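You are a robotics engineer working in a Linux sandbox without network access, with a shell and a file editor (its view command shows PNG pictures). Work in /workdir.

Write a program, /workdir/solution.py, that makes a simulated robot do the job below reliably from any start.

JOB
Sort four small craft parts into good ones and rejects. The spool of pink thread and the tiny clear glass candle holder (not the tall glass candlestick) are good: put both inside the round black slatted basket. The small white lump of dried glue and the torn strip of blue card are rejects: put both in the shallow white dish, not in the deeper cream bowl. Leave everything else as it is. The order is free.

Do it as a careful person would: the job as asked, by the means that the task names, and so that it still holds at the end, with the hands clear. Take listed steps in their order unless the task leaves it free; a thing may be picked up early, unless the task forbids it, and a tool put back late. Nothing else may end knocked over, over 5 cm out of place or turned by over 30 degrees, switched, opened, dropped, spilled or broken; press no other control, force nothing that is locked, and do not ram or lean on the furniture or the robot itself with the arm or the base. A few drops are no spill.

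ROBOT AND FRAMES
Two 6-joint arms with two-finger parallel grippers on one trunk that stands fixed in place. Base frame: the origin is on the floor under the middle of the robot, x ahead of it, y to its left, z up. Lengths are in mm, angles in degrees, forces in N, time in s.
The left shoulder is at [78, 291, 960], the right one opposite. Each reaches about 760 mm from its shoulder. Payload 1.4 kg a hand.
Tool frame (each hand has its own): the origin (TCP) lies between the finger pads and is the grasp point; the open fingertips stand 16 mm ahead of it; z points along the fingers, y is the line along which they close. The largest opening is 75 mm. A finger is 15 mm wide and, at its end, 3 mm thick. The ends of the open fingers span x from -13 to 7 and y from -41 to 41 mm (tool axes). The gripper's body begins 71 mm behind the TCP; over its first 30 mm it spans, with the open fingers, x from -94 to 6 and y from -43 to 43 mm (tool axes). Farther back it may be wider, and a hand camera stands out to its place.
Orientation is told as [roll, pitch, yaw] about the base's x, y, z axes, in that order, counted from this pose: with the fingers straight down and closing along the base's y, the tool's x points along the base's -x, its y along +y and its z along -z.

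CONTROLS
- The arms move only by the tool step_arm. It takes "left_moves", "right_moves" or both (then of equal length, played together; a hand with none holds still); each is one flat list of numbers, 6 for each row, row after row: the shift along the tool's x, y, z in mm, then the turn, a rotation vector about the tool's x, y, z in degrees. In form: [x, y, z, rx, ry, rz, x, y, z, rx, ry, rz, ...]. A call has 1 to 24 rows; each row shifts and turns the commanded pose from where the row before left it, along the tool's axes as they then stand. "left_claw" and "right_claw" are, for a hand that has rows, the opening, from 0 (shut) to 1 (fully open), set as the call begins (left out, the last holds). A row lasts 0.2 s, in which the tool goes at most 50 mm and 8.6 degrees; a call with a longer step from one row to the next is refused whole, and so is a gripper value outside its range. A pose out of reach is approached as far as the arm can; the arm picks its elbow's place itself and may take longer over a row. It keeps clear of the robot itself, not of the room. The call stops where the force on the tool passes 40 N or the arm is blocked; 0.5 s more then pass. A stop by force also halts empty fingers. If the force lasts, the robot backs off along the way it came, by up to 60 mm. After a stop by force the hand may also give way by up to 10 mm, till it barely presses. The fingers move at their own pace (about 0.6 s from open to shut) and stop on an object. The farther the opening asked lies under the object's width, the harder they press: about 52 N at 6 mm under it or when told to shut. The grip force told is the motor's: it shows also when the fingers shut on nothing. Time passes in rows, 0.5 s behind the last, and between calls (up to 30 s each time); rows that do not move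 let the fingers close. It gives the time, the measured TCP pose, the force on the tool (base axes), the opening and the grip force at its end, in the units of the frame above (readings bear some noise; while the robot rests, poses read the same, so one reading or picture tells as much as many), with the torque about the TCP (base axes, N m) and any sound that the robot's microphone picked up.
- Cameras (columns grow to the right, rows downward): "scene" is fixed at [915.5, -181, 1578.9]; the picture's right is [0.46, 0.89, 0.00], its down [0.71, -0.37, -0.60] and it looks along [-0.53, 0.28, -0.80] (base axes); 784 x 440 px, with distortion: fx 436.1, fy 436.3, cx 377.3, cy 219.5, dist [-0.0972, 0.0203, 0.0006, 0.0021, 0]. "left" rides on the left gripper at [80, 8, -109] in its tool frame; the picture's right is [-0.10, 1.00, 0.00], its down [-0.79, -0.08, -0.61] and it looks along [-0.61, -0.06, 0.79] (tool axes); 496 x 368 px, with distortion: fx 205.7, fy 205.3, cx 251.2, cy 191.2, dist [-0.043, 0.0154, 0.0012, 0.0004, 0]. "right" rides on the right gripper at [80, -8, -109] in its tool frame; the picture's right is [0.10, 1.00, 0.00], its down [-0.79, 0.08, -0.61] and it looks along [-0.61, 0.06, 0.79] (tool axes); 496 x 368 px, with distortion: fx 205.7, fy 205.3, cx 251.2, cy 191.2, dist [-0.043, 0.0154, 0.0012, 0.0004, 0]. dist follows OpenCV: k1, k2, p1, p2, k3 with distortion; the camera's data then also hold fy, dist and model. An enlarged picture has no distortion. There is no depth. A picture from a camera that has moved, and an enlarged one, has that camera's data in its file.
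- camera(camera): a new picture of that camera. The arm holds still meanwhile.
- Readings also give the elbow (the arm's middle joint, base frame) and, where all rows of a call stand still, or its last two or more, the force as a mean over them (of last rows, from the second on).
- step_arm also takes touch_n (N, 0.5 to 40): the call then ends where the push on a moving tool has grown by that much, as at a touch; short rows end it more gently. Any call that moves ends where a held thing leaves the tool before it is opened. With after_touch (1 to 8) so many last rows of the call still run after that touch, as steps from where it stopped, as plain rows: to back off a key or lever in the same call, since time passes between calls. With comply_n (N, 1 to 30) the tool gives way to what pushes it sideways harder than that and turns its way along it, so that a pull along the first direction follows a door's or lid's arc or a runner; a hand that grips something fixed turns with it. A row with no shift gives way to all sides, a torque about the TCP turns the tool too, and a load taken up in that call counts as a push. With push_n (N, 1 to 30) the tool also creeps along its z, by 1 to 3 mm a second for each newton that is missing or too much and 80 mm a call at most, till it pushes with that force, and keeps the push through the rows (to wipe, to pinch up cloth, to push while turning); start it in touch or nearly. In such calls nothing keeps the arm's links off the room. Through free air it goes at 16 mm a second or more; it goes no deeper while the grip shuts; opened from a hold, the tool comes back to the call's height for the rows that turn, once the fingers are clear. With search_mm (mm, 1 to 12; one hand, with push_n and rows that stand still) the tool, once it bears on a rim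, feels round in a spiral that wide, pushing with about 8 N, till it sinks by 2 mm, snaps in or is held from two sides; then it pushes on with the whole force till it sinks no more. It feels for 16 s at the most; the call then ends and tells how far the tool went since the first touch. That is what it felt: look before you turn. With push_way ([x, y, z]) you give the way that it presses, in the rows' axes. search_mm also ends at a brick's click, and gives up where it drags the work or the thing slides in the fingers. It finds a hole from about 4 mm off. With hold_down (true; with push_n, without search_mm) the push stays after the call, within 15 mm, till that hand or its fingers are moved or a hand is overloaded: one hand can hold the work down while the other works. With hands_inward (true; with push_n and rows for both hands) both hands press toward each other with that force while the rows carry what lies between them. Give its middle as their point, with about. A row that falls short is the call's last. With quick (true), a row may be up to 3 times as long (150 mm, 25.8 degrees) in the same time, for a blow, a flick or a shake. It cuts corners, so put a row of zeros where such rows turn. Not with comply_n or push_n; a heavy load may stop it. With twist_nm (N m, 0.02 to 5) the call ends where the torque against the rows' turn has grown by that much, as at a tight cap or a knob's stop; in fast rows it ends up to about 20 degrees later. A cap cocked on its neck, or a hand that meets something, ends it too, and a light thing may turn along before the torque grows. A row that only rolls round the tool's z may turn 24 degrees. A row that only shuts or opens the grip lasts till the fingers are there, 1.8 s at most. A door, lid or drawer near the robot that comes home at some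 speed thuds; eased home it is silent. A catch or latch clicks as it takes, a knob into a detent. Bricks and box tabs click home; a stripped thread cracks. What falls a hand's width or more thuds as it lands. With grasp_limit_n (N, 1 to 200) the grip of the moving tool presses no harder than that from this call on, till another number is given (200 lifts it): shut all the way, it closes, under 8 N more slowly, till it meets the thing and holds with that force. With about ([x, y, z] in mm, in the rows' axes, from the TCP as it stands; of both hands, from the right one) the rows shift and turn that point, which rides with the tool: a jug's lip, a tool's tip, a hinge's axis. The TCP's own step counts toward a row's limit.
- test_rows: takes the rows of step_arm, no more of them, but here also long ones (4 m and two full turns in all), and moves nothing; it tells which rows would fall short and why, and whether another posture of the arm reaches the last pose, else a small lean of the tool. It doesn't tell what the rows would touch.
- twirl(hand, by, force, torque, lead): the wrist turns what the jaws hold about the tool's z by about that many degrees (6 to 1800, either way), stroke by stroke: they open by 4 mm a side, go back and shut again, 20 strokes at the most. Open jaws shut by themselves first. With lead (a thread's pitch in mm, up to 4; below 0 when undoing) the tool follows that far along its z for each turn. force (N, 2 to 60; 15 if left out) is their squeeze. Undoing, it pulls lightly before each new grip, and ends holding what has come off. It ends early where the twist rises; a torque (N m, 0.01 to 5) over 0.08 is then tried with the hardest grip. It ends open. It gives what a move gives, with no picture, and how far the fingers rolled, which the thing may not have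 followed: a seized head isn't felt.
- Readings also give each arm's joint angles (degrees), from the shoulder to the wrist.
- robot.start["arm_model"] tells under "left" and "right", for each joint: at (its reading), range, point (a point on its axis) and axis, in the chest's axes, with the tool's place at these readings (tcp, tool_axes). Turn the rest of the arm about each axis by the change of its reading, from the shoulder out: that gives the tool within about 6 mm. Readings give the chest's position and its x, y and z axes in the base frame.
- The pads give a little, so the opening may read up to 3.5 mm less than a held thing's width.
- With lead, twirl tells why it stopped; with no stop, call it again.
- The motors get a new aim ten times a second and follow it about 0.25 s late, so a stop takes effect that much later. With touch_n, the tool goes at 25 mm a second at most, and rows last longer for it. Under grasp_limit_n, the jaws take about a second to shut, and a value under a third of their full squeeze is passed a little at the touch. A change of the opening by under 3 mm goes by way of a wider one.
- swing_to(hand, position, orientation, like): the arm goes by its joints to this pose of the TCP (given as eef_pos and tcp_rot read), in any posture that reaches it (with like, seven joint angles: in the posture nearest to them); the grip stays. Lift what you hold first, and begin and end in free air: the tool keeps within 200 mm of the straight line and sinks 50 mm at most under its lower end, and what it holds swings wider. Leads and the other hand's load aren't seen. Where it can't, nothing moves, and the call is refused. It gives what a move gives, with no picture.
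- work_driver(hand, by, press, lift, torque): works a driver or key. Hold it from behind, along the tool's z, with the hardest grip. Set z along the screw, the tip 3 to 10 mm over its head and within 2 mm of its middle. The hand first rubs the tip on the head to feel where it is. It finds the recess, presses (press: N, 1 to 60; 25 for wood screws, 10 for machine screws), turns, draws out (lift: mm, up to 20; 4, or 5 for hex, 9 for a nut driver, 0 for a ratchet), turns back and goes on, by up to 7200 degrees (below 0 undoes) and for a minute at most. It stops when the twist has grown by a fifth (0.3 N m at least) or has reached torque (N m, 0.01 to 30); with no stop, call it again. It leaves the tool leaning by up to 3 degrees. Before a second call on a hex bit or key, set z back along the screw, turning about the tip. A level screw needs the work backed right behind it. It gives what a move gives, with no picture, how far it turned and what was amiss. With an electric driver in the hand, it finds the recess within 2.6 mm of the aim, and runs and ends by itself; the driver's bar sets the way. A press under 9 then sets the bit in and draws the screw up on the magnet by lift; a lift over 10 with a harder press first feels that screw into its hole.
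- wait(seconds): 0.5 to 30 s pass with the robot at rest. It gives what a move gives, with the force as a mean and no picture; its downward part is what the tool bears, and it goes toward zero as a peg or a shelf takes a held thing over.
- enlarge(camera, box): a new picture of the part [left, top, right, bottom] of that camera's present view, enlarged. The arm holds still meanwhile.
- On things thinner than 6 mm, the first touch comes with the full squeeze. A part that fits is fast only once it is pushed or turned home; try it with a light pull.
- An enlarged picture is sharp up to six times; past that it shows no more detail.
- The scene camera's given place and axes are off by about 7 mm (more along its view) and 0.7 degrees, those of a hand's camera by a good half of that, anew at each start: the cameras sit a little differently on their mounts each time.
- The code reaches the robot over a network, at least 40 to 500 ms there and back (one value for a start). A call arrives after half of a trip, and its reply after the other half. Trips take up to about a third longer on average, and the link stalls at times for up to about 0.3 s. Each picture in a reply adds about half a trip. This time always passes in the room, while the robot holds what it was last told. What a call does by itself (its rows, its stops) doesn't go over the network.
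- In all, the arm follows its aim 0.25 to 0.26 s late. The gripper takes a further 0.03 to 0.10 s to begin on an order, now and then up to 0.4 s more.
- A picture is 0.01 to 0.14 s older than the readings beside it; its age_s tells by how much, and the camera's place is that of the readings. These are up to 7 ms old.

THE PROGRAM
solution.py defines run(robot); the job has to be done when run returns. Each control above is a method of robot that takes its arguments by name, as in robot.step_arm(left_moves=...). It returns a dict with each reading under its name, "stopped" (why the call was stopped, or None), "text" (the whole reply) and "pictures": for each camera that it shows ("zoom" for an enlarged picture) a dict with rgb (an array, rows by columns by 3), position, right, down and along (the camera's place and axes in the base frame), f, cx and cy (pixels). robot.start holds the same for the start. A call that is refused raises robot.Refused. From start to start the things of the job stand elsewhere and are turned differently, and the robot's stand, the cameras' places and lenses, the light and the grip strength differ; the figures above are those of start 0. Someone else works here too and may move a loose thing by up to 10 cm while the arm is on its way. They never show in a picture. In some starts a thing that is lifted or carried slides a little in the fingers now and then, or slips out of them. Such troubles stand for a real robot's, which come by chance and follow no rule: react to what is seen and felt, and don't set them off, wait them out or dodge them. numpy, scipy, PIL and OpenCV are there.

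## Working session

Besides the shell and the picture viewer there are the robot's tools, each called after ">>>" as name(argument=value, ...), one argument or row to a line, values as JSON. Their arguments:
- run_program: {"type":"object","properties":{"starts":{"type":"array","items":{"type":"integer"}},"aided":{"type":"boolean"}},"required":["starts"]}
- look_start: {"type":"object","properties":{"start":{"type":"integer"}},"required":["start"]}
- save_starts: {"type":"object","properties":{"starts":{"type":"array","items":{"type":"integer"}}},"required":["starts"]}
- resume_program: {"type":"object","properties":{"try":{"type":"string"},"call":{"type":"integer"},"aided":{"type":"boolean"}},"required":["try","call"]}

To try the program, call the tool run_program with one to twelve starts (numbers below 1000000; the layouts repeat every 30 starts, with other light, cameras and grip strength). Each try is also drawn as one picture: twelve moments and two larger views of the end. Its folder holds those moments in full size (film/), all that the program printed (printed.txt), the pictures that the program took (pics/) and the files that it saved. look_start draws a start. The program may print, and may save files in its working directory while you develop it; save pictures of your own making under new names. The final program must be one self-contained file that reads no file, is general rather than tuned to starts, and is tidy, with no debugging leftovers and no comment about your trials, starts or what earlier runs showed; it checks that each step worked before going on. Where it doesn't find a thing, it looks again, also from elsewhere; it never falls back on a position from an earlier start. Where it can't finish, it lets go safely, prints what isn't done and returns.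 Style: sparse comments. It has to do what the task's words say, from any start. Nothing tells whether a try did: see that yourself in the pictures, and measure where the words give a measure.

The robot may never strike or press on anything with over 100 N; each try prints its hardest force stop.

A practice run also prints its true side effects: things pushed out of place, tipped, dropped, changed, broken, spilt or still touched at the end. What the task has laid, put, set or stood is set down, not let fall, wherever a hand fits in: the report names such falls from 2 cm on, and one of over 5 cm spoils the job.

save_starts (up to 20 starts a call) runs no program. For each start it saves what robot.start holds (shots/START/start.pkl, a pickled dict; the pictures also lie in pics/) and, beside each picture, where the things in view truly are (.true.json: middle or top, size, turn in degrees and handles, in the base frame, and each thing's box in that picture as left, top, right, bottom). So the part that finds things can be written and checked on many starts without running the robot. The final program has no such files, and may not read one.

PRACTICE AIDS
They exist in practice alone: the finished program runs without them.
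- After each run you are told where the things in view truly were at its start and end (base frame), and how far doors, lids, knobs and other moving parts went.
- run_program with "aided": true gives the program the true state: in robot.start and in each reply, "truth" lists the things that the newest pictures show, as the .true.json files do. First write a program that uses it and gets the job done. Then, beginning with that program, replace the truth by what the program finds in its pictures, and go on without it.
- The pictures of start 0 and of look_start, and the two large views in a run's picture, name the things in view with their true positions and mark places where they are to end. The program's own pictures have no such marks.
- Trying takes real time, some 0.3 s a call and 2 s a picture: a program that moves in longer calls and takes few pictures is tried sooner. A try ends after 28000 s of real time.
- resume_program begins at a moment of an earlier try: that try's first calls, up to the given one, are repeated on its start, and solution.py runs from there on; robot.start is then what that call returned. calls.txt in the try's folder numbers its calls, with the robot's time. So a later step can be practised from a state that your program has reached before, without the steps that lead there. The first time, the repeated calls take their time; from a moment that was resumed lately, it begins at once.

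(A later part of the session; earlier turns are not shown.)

```bash
cd /workdir && cat src/e_plan.py src/f_job.py
```

```text
def cheapest(cost, penalty):
    """The candidate with the least sum of both; the dear penalty is worked out only as far as needed."""
    best, least = None, np.inf
    order = np.argsort(cost)
    for start in range(0, len(order), 200):
        batch = order[start:start + 200]
        if cost[batch[0]] >= least:
            break
        total = cost[batch] + penalty(batch)
        if total.min() < least:
            best, least = batch[total.argmin()], total.min()
    return best, least


def crowding(p, R, gap, obstacles, wanted):
    """Penalty for a hand that comes down to these poses with less room than wanted."""
    points = carried(p, R, hand_points(gap))
    room = np.min([clearance(points + lift * UP, obstacles) for lift in (0, 25)], axis=0)
    room = np.minimum(room, points[:, hand_points(gap)[:, 2] < -50, 2].min(1) - TABLE - 12)
    return np.where(room < 0.3 * wanted, np.inf, 25 * np.maximum(1 - room / wanted, 0) ** 2)


def plan_grasp(arm, part, obstacles, goal):
    """Pose and opening with which to take the part, leaning as far as the reach to its goal calls for."""
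    outward = bearing(part.at - arm.base)
    far = np.clip((norm((goal.at - arm.base)[:2]) - 590) / 90, 0, 1)
    narrow = OPENING[part.kind] - np.array([0, 10])
    height, ahead = (np.interp(far, [0, 1], v) for v in GRIP_AT["glue" if part.lying else part.kind])
    if goal.kind == "dish" or part.lying:
        freedom = 50 if part.kind == "glue" else 30
        skew, flip, tilt, lean, gap = grid(np.linspace(-1, 1, 11), [0, 180], np.arange(0, 51, 5), np.arange(-30, 31, 5), narrow)
        heading = part.yaw + flip + freedom * skew
        cost = 4 * np.abs(skew) + 11 * skew ** 2 + 0.9 * np.abs(lean) + 0.15 * np.abs(tilt - 12 - 13 * far)
    else:
        swing, tilt, lean, gap, extra = grid(np.arange(-100, 101, 10), np.arange(0, 61, 5), np.arange(-20, 21, 10), narrow, [0, 5])
        heading, ahead = outward + swing, ahead + extra[:, None]
        cost = 0.6 * np.abs(lean) + 0.25 * np.abs(tilt - 22 - 23 * far) + 2 * extra
    cost += 0.04 * np.abs(wrap(heading - outward)) + 0.4 * (narrow[0] - gap)
    R = attitude(heading, tilt, lean)
    cost += np.minimum(0.3 * norm(rotvec(R @ arm.pose()[1].T)), 3)
    p = part.at + height * UP - ahead * R[..., 2]
    lowest = p[:, 2] + 16 * R[:, 2, 2] + np.minimum(7 * R[:, 2, 0], -5 * R[:, 2, 0]) - (gap / 2 + 3) * np.abs(R[:, 2, 1])
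    p[:, 2] += np.maximum(part.at[2] + 1 - lowest, 0)
    cost[~arm.reaches(p, R, slack=1)] = np.inf
    cost += 8 * ~arm.reaches(p, R, slack=5)

    def penalty(i):
        wide, slim = (crowding(p[i], R[i], g, obstacles, 11) for g in narrow)
        return np.where(gap[i] == narrow[0], wide, slim)

    best, _ = cheapest(cost, penalty)
    return None if best is None else (p[best], R[best], gap[best])


def plan_release(arm, held, upright, gap, goal, obstacles):
    """The pose that sets the held points down in the container as low and as upright as the reach allows."""
    outward = bearing(goal.at - arm.base)
    facing = bearing(upright[:, 1]) - 90
    rng = np.random.default_rng(0)
    middle, spread = np.array([-10, 0, 0, 5, 10.0]), np.array([22, 22, 45, 14, 16.0])
    sorted_parts = [thing for thing in obstacles if thing is not goal and goal.holds(thing)]
    others = [thing for thing in obstacles if thing not in sorted_parts]
    fingers = np.vstack([finger_points(gap, -1), finger_points(gap, 1)])
    aside = 0 if sorted_parts else 12
    resting = goal.surface(goal.at) + (held @ upright[2]).mean() - (held @ upright[2]).min()
    plan = None
    for scale in (1.0, 0.4, 0.15):
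        x = middle + scale * spread * rng.normal(size=(6000, 5))
        x[0], x[:, 4] = middle, np.maximum(x[:, 4], 0)
        out, left, swing, tilt, lift = x.T
        R = turn(tilt[:, None] * level(outward - 90)) @ turn((outward + swing - facing)[:, None] * UP) @ upright
        spot = goal.at + out[:, None] * level(outward) + left[:, None] * level(outward + 90)
        p = spot - (R @ held.mean(0))
        points = carried(p, R, held)
        rise = (goal.surface(points) - points[..., 2]).max(1) + lift
        p, points = p + rise[:, None] * UP, points + rise[:, None, None] * UP
        fall = points[..., 2].mean(1) - resting
        sideways = np.abs(((spot - goal.at) * R[..., 1]).sum(1))
        cost = fall + 2 * np.maximum(fall - 35, 0) + 0.25 * np.abs(tilt) + 0.02 * np.abs(swing)
        cost += 0.8 * np.maximum(aside - sideways, 0) + 0.05 * np.hypot(out, left)
        rim = WALLS[goal.kind][1][0] - norm((points - goal.at)[..., :2]).max(1)
        cost += 0.2 * np.maximum(14 - rim, 0) ** 2
        cost[~arm.reaches(p, R, slack=2) | (rim < 7)] = np.inf

        def penalty(i):
            inside = np.concatenate([points[i], carried(p[i], R[i], fingers)], axis=1)
            beside = np.clip(6 - clearance(inside, sorted_parts), 0, 12)
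            return crowding(p[i], R[i], gap, others, 9 if goal.kind == "basket" else 4) + 0.2 * beside ** 2

        best, least = cheapest(cost, penalty)
        if best is not None:
            middle, plan = x[best], (p[best], R[best], fall[best], least)
    return plan


def route(arm, goal, body, obstacles, pace):
    """A path to the pose that keeps the given points of the hand over everything on the way."""
    path = [arm.commanded()] + arm.arc(arm.commanded(), goal, pace)
    points = carried(np.array([p for p, _ in path]), np.array([R for _, R in path]), body)
    lifts = np.maximum(TABLE + 60 - points[..., 2].min(1), 0)
    for _ in range(15):
        lifts += 8 * (clearance(points + lifts[:, None, None] * UP, obstacles) < 28)
    steps = np.arange(len(path))
    lifts = (lifts - 0.5 * pace * np.maximum(np.abs(steps[:, None] - steps) - 1, 0)).max(1)
    return [arm.above(p, R, lift) for (p, R), lift in zip(path, lifts)] + [goal]


class Job:
    def __init__(self, robot):
        self.robot, self.arm = robot, Arm(robot, "right")
        self.things, self.sorted, self.released = {}, set(), set()
        self.mounts, self.registered, self.mistaken = [], False, []
        self.load = self.source = None
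        out, left = grid(np.arange(0, 900, 4), np.arange(-150, 900, 4))
        spots = np.column_stack([out, left, 0 * out])
        spots = spots[(norm(spots) > 250) & (np.abs(bearing(spots) - 35) < 45)]
        self.spots = spots + [*self.arm.base[:2], TABLE]

    def within(self, centre, radius):
        return self.spots[norm((self.spots - centre)[:, :2]) < radius]

    def obstacles(self, but=None):
        return [thing for thing in self.things.values() if thing is not but]

    def covering(self, p, R):
        """The convex bodies of the hand and its load at that pose."""
        gap = self.arm.gap
        bodies = [finger_points(gap, -1), finger_points(gap, 1), body_points(gap)]
        return [carried(p, R, body) for body in bodies + ([] if self.load is None else [self.load])]

    def scene(self):
        view = View(self.robot.camera(camera="scene")["pictures"]["scene"])
        return view.without([carried(*self.arm.pose(), hand_points(self.arm.gap))], 5)

    def enlarge(self, camera, view, points):
        uv = view.project(points)
        half = min(np.max(np.ptp(uv, axis=0) / view.size), 1) * view.size / 2
        middle = np.clip((uv.min(0) + uv.max(0)) / 2, half, view.size - half)
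        box = [int(v) for v in (*(middle - half), *(middle + half))]
        return view.enlarged(self.robot.enlarge(camera=camera, box=box)["pictures"]["zoom"])

    def look(self):
        """A picture of the hand camera, placed on the map by the containers; this also places the arm."""
        arm = self.arm
        p, R = arm.reading()
        view = View(self.robot.camera(camera="right")["pictures"]["right"])
        if arm.gap > FULL_GAP - 1:
            mount, match = fit_mount(view, p, R)
            if match > 0.7:
                self.mounts.append(mount)
        if self.mounts:
            view.position += R @ np.median(self.mounts, axis=0)
        view = view.without(self.covering(p, R), 3).moved(p, arm.twist, arm.shift)
        containers = [self.things[kind] for kind in WALLS if kind in self.things]
        turning, shifting, sliding = (1.8, [3.5] * 3, 1.5) if self.registered else (3, [14, 14, 6], 4)
        pivot = arm.pose()[0]
        twist, shift, slides, match = fit_containers(view, pivot, containers, [turning] * 3 + shifting + [sliding] * 4)
        matched = [container.kind for container, share in zip(containers, match) if share > 0.75]
        if matched:
            arm.twist, arm.shift = rotvec(turn(twist) @ turn(arm.twist)), arm.shift + shift
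            view = view.moved(pivot, twist, shift)
            for container, slide in zip(containers, slides):
                container.at += slide
            self.registered |= len(matched) == len(WALLS)
        self.follow(view, [kind for kind in WALLS if kind not in matched])
        return view, matched

    def follow(self, view, kinds=WALLS):
        """Finds containers that are unknown or have been moved; true if there were any."""
        changed = False
        for kind in kinds:
            old = self.things.get(kind)
            found = find_container(view, kind, self.within(old.at, 130) if old else self.within(self.arm.base, REACH[kind]))
            if found and not (old and norm(found.at - old.at) < 15):
                self.things[kind], changed = found, True
                for part in self.sorted & set(self.things):
                    if GOALS[part] == kind:
                        self.things[part].at += found.at - old.at
        return changed

    def masked(self, view, kind):
        """The view without what could be taken for that part."""
        hidden = {"basket", GOALS[kind]} | self.sorted
        return view.without([thing.points() for name, thing in self.things.items() if name in hidden], 3)

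    def sight(self, view, kind, spots):
        found = find_parts(self.masked(view, kind), kind, spots)
        return [part for part in found if part.score > LEAST_SCORE[kind]]

    def note(self, parts):
        for part in parts:
            if part.kind not in self.things or part.score > self.things[part.kind].score:
                self.things[part.kind] = part

    def survey(self, kinds):
        """Looks for the parts all over the table, in enlarged pictures of the scene camera."""
        whole = self.scene()
        self.follow(whole)
        area = [*self.arm.base[:2], TABLE] + np.vstack([r * level(np.arange(5, 70, 5)) for r in (330, 720)])
        low, high = (np.clip(f(whole.project(area), axis=0), 0, whole.size) for f in (np.min, np.max))
        tile = whole.size / 3.2
        counts = np.ceil((high - low - 25) / (tile - 25)).astype(int)
        for corner in zip(*grid(*(np.linspace(a, max(b, 0), n) for a, b, n in zip(low, high - tile, counts)))):
            box = [int(v) for v in (*corner, *np.minimum(corner + tile, whole.size))]
            view = whole.enlarged(self.robot.enlarge(camera="scene", box=box)["pictures"]["zoom"])
            for kind in kinds:
                self.note(part for part in self.sight(view, kind, self.within(self.arm.base, REACH["part"]))
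                          if not any(wrong.kind == kind and norm(wrong.at - part.at) < 20 for wrong in self.mistaken))

    def travel(self, p, R):
        body = hand_points(self.arm.gap) if self.load is None else np.vstack([hand_points(self.arm.gap), self.load])
        pace = 35 if self.load is None else 20
        return self.arm.play(route(self.arm, (p, R), body, self.obstacles(), pace))

    def look_over(self, target):
        heading = bearing(target - self.arm.base)
        self.travel(*self.arm.above(target - 100 * level(heading), attitude(heading, 20), 170))
        view, _ = self.look()
        for kind in set(GOALS) - set(self.things) - self.sorted:
            self.note(self.sight(view, kind, self.within(self.arm.base, REACH["part"])))

    def search(self, kind):
        """Looks for a thing from the scene camera and then from all over the table."""
        if kind not in self.things:
            self.survey([kind] if kind in GOALS else [])
        for radius, heading in ((560, 55), (560, 35), (560, 15), (700, 20), (700, 35), (670, 52)):
            if kind not in self.things:
                self.look_over([*self.arm.base[:2], TABLE] + radius * level(heading))
        return kind in self.things

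    def spot(self, kind):
        """Places the part anew by the hand camera; false if it is nowhere near."""
        view, _ = self.look()
        old = self.things.pop(kind)
        close = self.enlarge("right", view, old.points(revolve([(55, 0), (45, 40)])))
        part = match_part(self.masked(close, kind), old)
        if part.score > LEAST_SCORE[kind] - 0.12 and norm(part.at - old.at) < 25:
            self.note([part])
        else:
            self.mistaken.append(old)
            self.note(self.sight(view, kind, self.within(old.at, 140)))
        if kind in self.things:
            part, dish = self.things[kind], self.things["dish"]
            part.at[2] = dish.surface(part.at) if dish.holds(part) else TABLE
        return kind in self.things

    def approach(self, kind):
        """Comes down over the part in two steps, looking for it at each; gives the pose to grip it in, or None."""
        arm, last, low = self.arm, None, False
        for _ in range(8):
            part = self.things[kind]
            plan = plan_grasp(arm, part, self.obstacles(part), self.things[GOALS[kind]])
            if plan is None:
                return None
            p, R, gap = plan
            if last is None or not alike(last, (p, R)):
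                self.travel(*arm.above(p, R, 70))
                low = False
            elif low:
                return p, R
            else:
                arm.grip(gap)
                arm.steer(*arm.above(p, R, 34))
                low = True
            last = p, R
            if not self.spot(kind):
                return None

    def holding(self, kind):
        return WIDTH[kind][0] < self.arm.gap < WIDTH[kind][1]

    def let_go(self, gap, height):
        """Opens the fingers and draws them off upward."""
        arm = self.arm
        self.load = None
        arm.grip(gap, 3)
        arm.move(*arm.above(*arm.pose(), height), pace=10)
        arm.grip(FULL_GAP, 3)

    def pick(self, kind):
        arm = self.arm
        pose = self.approach(kind)
        if pose and arm.descend(*pose, (18, 1)):
            if kind in ("card", "glue"):
                arm.land()
            arm.grip(0, 6, grasp_limit_n=SQUEEZE[kind])
            if self.holding(kind):
                p, R = self.source = arm.pose()
                self.load = (self.things.pop(kind).points() - p) @ R
                arm.move(*arm.above(p, R, 50), pace=8)
                arm.rest()
                if self.holding(kind):
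                    self.released.discard(kind)
                    return True
        self.let_go(OPENING[kind], 60)
        return False

    def lower(self, p, R, lift):
        """Lowers the load to the pose; false if something is in the way or a container has been moved."""
        to_rim, inside = (lift - 15, lift - 35), [height for height in (48, 25, 12, 0) if height < lift - 40]
        return all(self.arm.descend(p, R, heights) and not self.follow(self.scene()) for heights in (to_rim, inside))

    def place(self, kind):
        """Sets the held part down in its goal, or else back where it came from."""
        arm, last = self.arm, None
        gap = arm.gap + 10
        for _ in range(8):
            goal = self.things[GOALS[kind]]
            plan = plan_release(arm, self.load, self.source[1], gap, goal, self.obstacles())
            if plan is None or not self.holding(kind):
                break
            p, R = plan[:2]
            lift = max(TABLE + WALLS[goal.kind][1][1] + 40 - carried(p, R, self.load)[:, 2].min(), 50)
            if last is None or not alike(last, (p, R)):
                if self.travel(*arm.above(p, R, lift)) and self.holding(kind):
                    last = p, R
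                    if goal.kind not in self.look()[1]:
                        self.follow(self.scene())
            elif self.lower(p + 1.5 * UP, R, lift):
                if self.holding(kind):
                    self.released.add(kind)
                return self.let_go(gap, lift + 15)
            else:
                last = None
                arm.move(*arm.above(*arm.pose(), 40), pace=10)
            arm.rest()
        self.put_back()

    def put_back(self):
        if self.load is not None and self.arm.gap > 4:
            self.travel(*self.arm.above(*self.source, 60))
            self.arm.descend(*self.source, (35, 18, 1))
        self.let_go(self.arm.gap + 12, 60)

    def withdraw(self):
        if norm((self.arm.pose()[0] - self.arm.base)[:2]) > 250:
            self.travel(*self.arm.tucked())
        self.arm.park()

    def inspect(self, kinds):
        """Those of the parts that are seen in their goals once the arm is out of the way."""
        self.withdraw()
        whole, seen = self.scene(), set()
        self.follow(whole)
        for name in sorted({GOALS[kind] for kind in kinds}):
            goal = self.things[name]
            view = self.enlarge("scene", whole, goal.points())
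            for kind in kinds:
                if GOALS[kind] == name and (part := find_inside(view, kind, goal)):
                    self.things[kind] = part
                    seen.add(kind)
        return seen

    def sort(self, kind):
        """Brings one part to its goal. One that was let go in there and shows nowhere else counts as hidden in it."""
        for _ in range(3):
            if not self.search(kind):
                return kind in self.released
            if self.pick(kind):
                self.place(kind)
            self.things.pop(kind, None)
            if self.inspect([kind]):
                return True
        return False

    def review(self):
        """Takes back as sorted whatever has got out of its goal again."""
        doubtful = self.sorted - self.inspect(self.sorted)
        if doubtful:
            self.things = {kind: thing for kind, thing in self.things.items() if kind not in doubtful}
            self.survey(doubtful)
            self.sorted -= doubtful & set(self.things)

    def work(self):
        self.survey(GOALS)
        Arm(self.robot, "left").park()
        if not all(self.search(kind) for kind in WALLS):
            return
        middle = np.mean([self.things[kind].at for kind in WALLS], axis=0)
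        self.look_over(middle - 60 * level(bearing(middle - self.arm.base)))
        for _ in range(3):
            for kind in GOALS:
                if kind not in self.sorted and self.sort(kind):
                    self.sorted.add(kind)
            self.review()
            if len(self.sorted) == len(GOALS):
                break


def run(robot):
    job = Job(robot)
    try:
        job.work()
    except robot.Refused as refusal:
        print(f"Stopped by a refused call: {refusal}")
        job.put_back()
    job.withdraw()
    for kind, goal in GOALS.items():
        if kind not in job.sorted:
            print(f"Not done: the {kind} is not in the {goal}.")
```

```bash
cd /workdir && cat src/z_dev.py build.py lib.py brief.py
```

```text
import pickle, traceback, time as _time
np.set_printoptions(precision=1, suppress=True, linewidth=220, legacy='1.25')
NAMES = dict(spool='thread spool', glass='small glass candle holder', glue='dried glue wad', card='torn card scrap', dish='trinket dish', basket='round slatted basket')
TRUTH, VIEWS, JOB = {}, [], []
_print = print


def print(*a):
    if str(a[0]).startswith(('Not done', 'Stopped')): _print(*a)
    _print(*a, file=_LOG, flush=True)


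class Spy:
    def __init__(s, robot):
        s.r, s.start, s.Refused, s.n = robot, robot.start, robot.Refused, 0
        s.take(robot.start)

    def take(s, reply):
        for t in reply.get('truth', []):
            old = TRUTH.get(t['name'])
            held = JOB and JOB[0].load is not None and t['name'] == NAMES.get(JOB[0].kind)
            if old and 'centre' in t and norm(np.array(t['centre']) - old['centre']) > 4 and not held:
                print('  MOVED', t['name'], old['centre'], t['centre'], 'call', s.n)
            TRUTH[t['name']] = t
        if reply.get('stopped'):
            print('  STOP call', s.n, reply['stopped'])
        if 'out of reach' in reply.get('text', ''):
            print('  SHORT call', s.n, [l for l in reply['text'].splitlines() if 'out of reach' in l][0][60:300], reply.get('right_joint angles'))
        return reply

    def __getattr__(s, name):
        def call(**kw):
            s.n += 1
            return s.take(getattr(s.r, name)(**kw))
        return call


def offset():
    job = JOB[0]
    d = [(job.things[k].at - TRUTH[NAMES[k]]['centre']) * [1, 1, 0] for k in WALLS if k in job.things and NAMES[k] in TRUTH]
    return np.zeros(3) if not d else min(d, key=norm) if norm(d[0] - d[-1]) > 12 else np.mean(d, 0)


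def show(part):
    if part is None: return 'none'
    t = TRUTH.get(NAMES[part.kind]); s = '%s %.2f at %s yaw %d%s' % (part.kind, part.score, part.at[:2].round(), part.yaw, ' lying' * part.lying)
    if t:
        s += ' err %s' % (part.at - t['centre'] - offset())[:2]
        if part.kind in ('card', 'glue'): s += ' eyaw %d' % wrap(part.yaw - t['yaw'] - 110 * (part.kind == 'glue'), 180)
    return s


def state(tag):
    job = JOB[0]; a = job.arm; q, Q = a.pose(); st = a.state; t = TRUTH.get(NAMES.get(job.kind))
    tips = carried(q, Q, np.vstack([finger_points(a.gap, 1), finger_points(a.gap, -1)]))[:, 2].min() - TABLE
    print('  %-7s #%d' % (tag, job.robot.n), 'tips %.1f' % tips, 'cmd', a.commanded()[0] - q, 'F', np.array(st['right_wrist_force']), 'gap', a.gap, st['right_grip_force'],
          *(('obj(tool)', (t['centre'] + offset() - q) @ Q, 'z', t['centre'][2], 'tilt', t['tilt']) if t else ()))


def keep(tag, view, kind):
    job = JOB[0]
    if any(v['view']['rgb'] is view.rgb for v in VIEWS[-3:]): return
    d = dict(view.__dict__); d['clear'] = np.uint8(d['clear'])
    VIEWS.append(dict(view=d, tag=tag, truth=copy.deepcopy(TRUTH), offset=offset(), args=(kind,), kind=job.kind, held=job.load is not None, sorted=set(job.sorted),
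                      things={k: (t.at.copy(), t.yaw, t.lying, t.score) for k, t in job.things.items()}, call=job.robot.n, pose=job.arm.pose(), gap=job.arm.gap))


def hook(owner, name, before=None, after=None):
    get, put = (owner.get, owner.__setitem__) if isinstance(owner, dict) else (lambda n: getattr(owner, n), lambda n, v: setattr(owner, n, v))
    f = get(name)
    def g(*a, **k):
        if before: before(*a, **k)
        r = f(*a, **k)
        if after: after(r, *a, **k)
        return r
    put(name, g)


def _pick(job, kind):
    job.kind = kind; print('PICK', kind, job.arm.state['time'], show(job.things[kind]))
def _plan(r, arm, part, *a):
    if r is None: print('! no grasp plan', show(part))
    else:
        q = arm.joints(*r[:2])[0]; print('  plan tilt %d yaw %d roll %d gap %d r %d' % (q[3], q[4], q[5], r[2], norm((part.at - arm.base)[:2])), 'skew %d' % wrap(bearing(r[1][:, 1]) - 90 - part.yaw, 180))
def _spot(r, job, kind):
    print('  spot' if r else '! lost', show(job.things.get(kind)), '(close %s)' % LAST[0])
LAST = ['']
def _match(r, view, guess):
    if view.f[0] > 300 and view.position[2] < 1200: LAST[0] = '%.2f' % r.score; keep('close', view, guess.kind)
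def _look(r, job):
    keep('hand', r[0], None); print('  look #%d' % job.robot.n, r[1], 'twist', job.arm.twist, 'shift', job.arm.shift - offset(), 'mounts', len(job.mounts))
def _sight(r, job, view, kind, spots):
    keep('sight', view, kind)
    for p in r: print('  sight', show(p))
def _inside(r, view, kind, c):
    keep('inside', view, kind); print('  inside' if r else '! not inside', kind, show(r))
def _follow(r, job, view, *a):
    if r: print('! follow #%d' % job.robot.n, 'scene' if view.position[2] > 1200 else 'hand', [show(job.things[k]) for k in WALLS if k in job.things])

G = globals()
hook(Job, 'pick', _pick, lambda r, *a: state('picked' if r else '! failed'))
hook(G, 'plan_grasp', None, _plan)
hook(G, 'plan_release', None, lambda r, *a: print('  fall %d cost %d' % r[2:] if r else '! no release plan'))
hook(G, 'match_part', None, _match)
hook(G, 'find_inside', None, _inside)
hook(Job, 'spot', None, _spot)
hook(Job, 'look', None, _look)
hook(Job, 'sight', None, _sight)
hook(Job, 'follow', None, _follow)
hook(Job, 'survey', lambda job, kinds: print('SURVEY', list(kinds)))
hook(Job, 'look_over', lambda job, t: print('OVER', t))
hook(Job, 'put_back', lambda job: state('! putback'))
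hook(Job, 'lower', None, lambda r, *a: state('lowered' if r else '! notlowered'))
hook(Arm, 'grip', lambda a, gap, *r, **k: gap == 0 and state('down'), lambda r, a, gap, *x, **k: gap == 0 and state('shut'))
hook(Arm, 'descend', None, lambda r, a, p, R, h: r or state('! heldup %s' % (h,)))
hook(Job, '__init__', None, lambda r, job, robot: (JOB.append(job), setattr(job, 'kind', None)))
_run = run


def run(robot):
    global _LOG
    _LOG = open('dev.txt', 'w')
    try:
        _run(Spy(robot))
    except Exception:
        traceback.print_exc(file=__import__('sys').stdout); print(traceback.format_exc())
    pickle.dump(VIEWS, open('views.pkl', 'wb'))
    print('end cpu %d' % _time.process_time())
import sys,glob
files=sorted(glob.glob('/workdir/src/*.py'))
if 'final' in sys.argv: files=[f for f in files if 'z_dev' not in f]
s=''.join(open(f).read() for f in files)
if 'blind' in sys.argv: s=s.replace('USE_TRUTH = True','USE_TRUTH = False')
open('/workdir/solution.py','w').write(s);compile(s,'s','exec');print(len(s.splitlines()),'lines')
import glob,pickle,sys,time
exec(''.join(open(f).read() for f in sorted(glob.glob('/workdir/src/*.py')) if 'z_dev' not in f))
np.set_printoptions(precision=1, suppress=True, linewidth=220, legacy='1.25')
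NAMES = dict(spool='thread spool', glass='small glass candle holder', glue='dried glue wad', card='torn card scrap', dish='trinket dish', basket='round slatted basket')
def views(r):
    V=pickle.load(open(f'/workdir/runs/{r}/views.pkl','rb'))
    for v in V:
        w=View.__new__(View); w.__dict__.update(v['view']); w.clear=np.float32(w.clear); v['view']=w
    return V
import os
def allruns(*pre): return [r for r in sorted(os.listdir('/workdir/runs')) if os.path.exists(f'/workdir/runs/{r}/views.pkl') and r[:3] not in('010','014','015') and (not pre or r[:3] in pre)]
import sys,re
for r in sys.argv[1:]:
    out=[]
    for l in open(f'/workdir/runs/{r}/dev.txt'):
        if l.startswith('PICK'): out.append(l.split()[1].upper())
        elif 'MOVED' in l:
            n=[float(x) for x in re.findall(r'-?\d+\.\d+',l)];w=l.split('[')[0].split()
            out.append('mv:%s(%d,%d,%d)#%s'%(w[-1] if w[-1]!='holder' else 'glass',n[3]-n[0],n[4]-n[1],n[5]-n[2],l.split()[-1]))
        elif 'STOP' in l: out.append('STOP#'+l.split()[2]+('left' if 'left the' in l else l[20:90]))
        elif l.startswith('fall'): out.append('f'+l.split()[1])
        elif l.startswith(('!','Traceback')): out.append(l.strip()[:110])
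    print(r[4:],' '.join(out))
```

>>> run_program(
  starts=[0,9],
  aided=true,
)

```text
start 0: the program ran to its end; ended at 284 s after 188 calls; force stops 0; side effects: none; picture: runs/016_start0/film.png
truly, at the start (base frame, mm): thread spool middle [414.0, 54.0, 771.0], turned 78.0 degrees; round slatted basket middle [659.0, 2.0, 788.0], turned -45.0 degrees; small glass candle holder middle [361.0, 30.0, 764.0], turned 104.0 degrees; dried glue wad middle [292.0, 131.0, 756.0], turned -29.0 degrees; trinket dish middle [542.0, 111.0, 762.0], turned -141.0 degrees; torn card scrap middle [452.0, -44.0, 759.0], turned 53.0 degrees; ring light middle [514.0, 321.0, 955.0], turned -45.0 degrees; ring light key middle [493.0, 309.0, 772.0], slid to -0.0 (shut 0.0, open 2.0); eraser middle [553.0, -161.0, 756.0], turned -45.0 degrees; wide glue brush middle [624.0, 175.0, 756.0], turned -41.0 degrees; brush water cup middle [596.0, 401.0, 793.0], turned -45.0 degrees
truly, at the end (base frame, mm): thread spool middle [664.0, 2.0, 775.0], turned 53.0 degrees; round slatted basket middle [664.0, 3.0, 788.0], turned -45.0 degrees; small glass candle holder middle [704.0, 13.0, 772.0], turned 87.0 degrees; dried glue wad middle [563.0, 103.0, 766.0], turned 15.0 degrees; trinket dish middle [543.0, 112.0, 762.0], turned -141.0 degrees; torn card scrap middle [543.0, 120.0, 772.0], turned 42.0 degrees; glued vase middle [255.0, 648.0, 802.0], turned -45.0 degrees; shallow plastic tub middle [274.0, 668.0, 777.0], turned -28.0 degrees; glue dish middle [141.0, 754.0, 763.0], turned -26.0 degrees; silver glitter jar lid middle [133.0, 870.0, 866.0], turned -45.0 degrees; flat glue brush middle [-13.0, 845.0, 756.0], turned -53.0 degrees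; silver glitter jar middle [133.0, 870.0, 811.0], turned -45.0 degrees
truly, parts that move: ring light key slides from 0 (shut) to 2 (open) mm: -0 at the start, -0 to -0 on the way, -0 at the end

start 9: the program ran to its end; ended at 380 s after 259 calls; force stops 0; side effects: none; picture: runs/016_start9/film.png
truly, at the start (base frame, mm): thread spool middle [496.0, -24.0, 771.0], turned -40.0 degrees; round slatted basket middle [730.0, -69.0, 788.0], turned -45.0 degrees; small glass candle holder middle [442.0, 33.0, 764.0], turned 62.0 degrees; dried glue wad middle [396.0, -45.0, 756.0], turned 81.0 degrees; trinket dish middle [582.0, 80.0, 762.0], turned -45.0 degrees; torn card scrap middle [489.0, -123.0, 759.0], turned -125.0 degrees; ring light middle [585.0, 251.0, 955.0], turned -45.0 degrees; ring light key middle [563.0, 239.0, 772.0], slid to -0.0 (shut 0.0, open 2.0); eraser middle [624.0, -231.0, 756.0], turned -45.0 degrees
truly, at the end (base frame, mm): thread spool middle [751.0, -58.0, 775.0], turned -59.0 degrees; round slatted basket middle [742.0, -67.0, 788.0], turned -43.0 degrees; small glass candle holder middle [783.0, -68.0, 768.0], turned 40.0 degrees; dried glue wad middle [569.0, 66.0, 766.0], turned 115.0 degrees; trinket dish middle [581.0, 80.0, 762.0], turned -45.0 degrees; torn card scrap middle [586.0, 85.0, 770.0], turned -51.0 degrees; glue dish middle [211.0, 684.0, 763.0], turned -26.0 degrees; glued vase middle [325.0, 578.0, 802.0], turned -45.0 degrees; flat glue brush middle [57.0, 774.0, 756.0], turned -53.0 degrees; shallow plastic tub middle [344.0, 598.0, 777.0], turned -28.0 degrees
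truly, parts that move: ring light key slides from 0 (shut) to 2 (open) mm: -0 at the start, -0 to -0 on the way, -0 at the end
```

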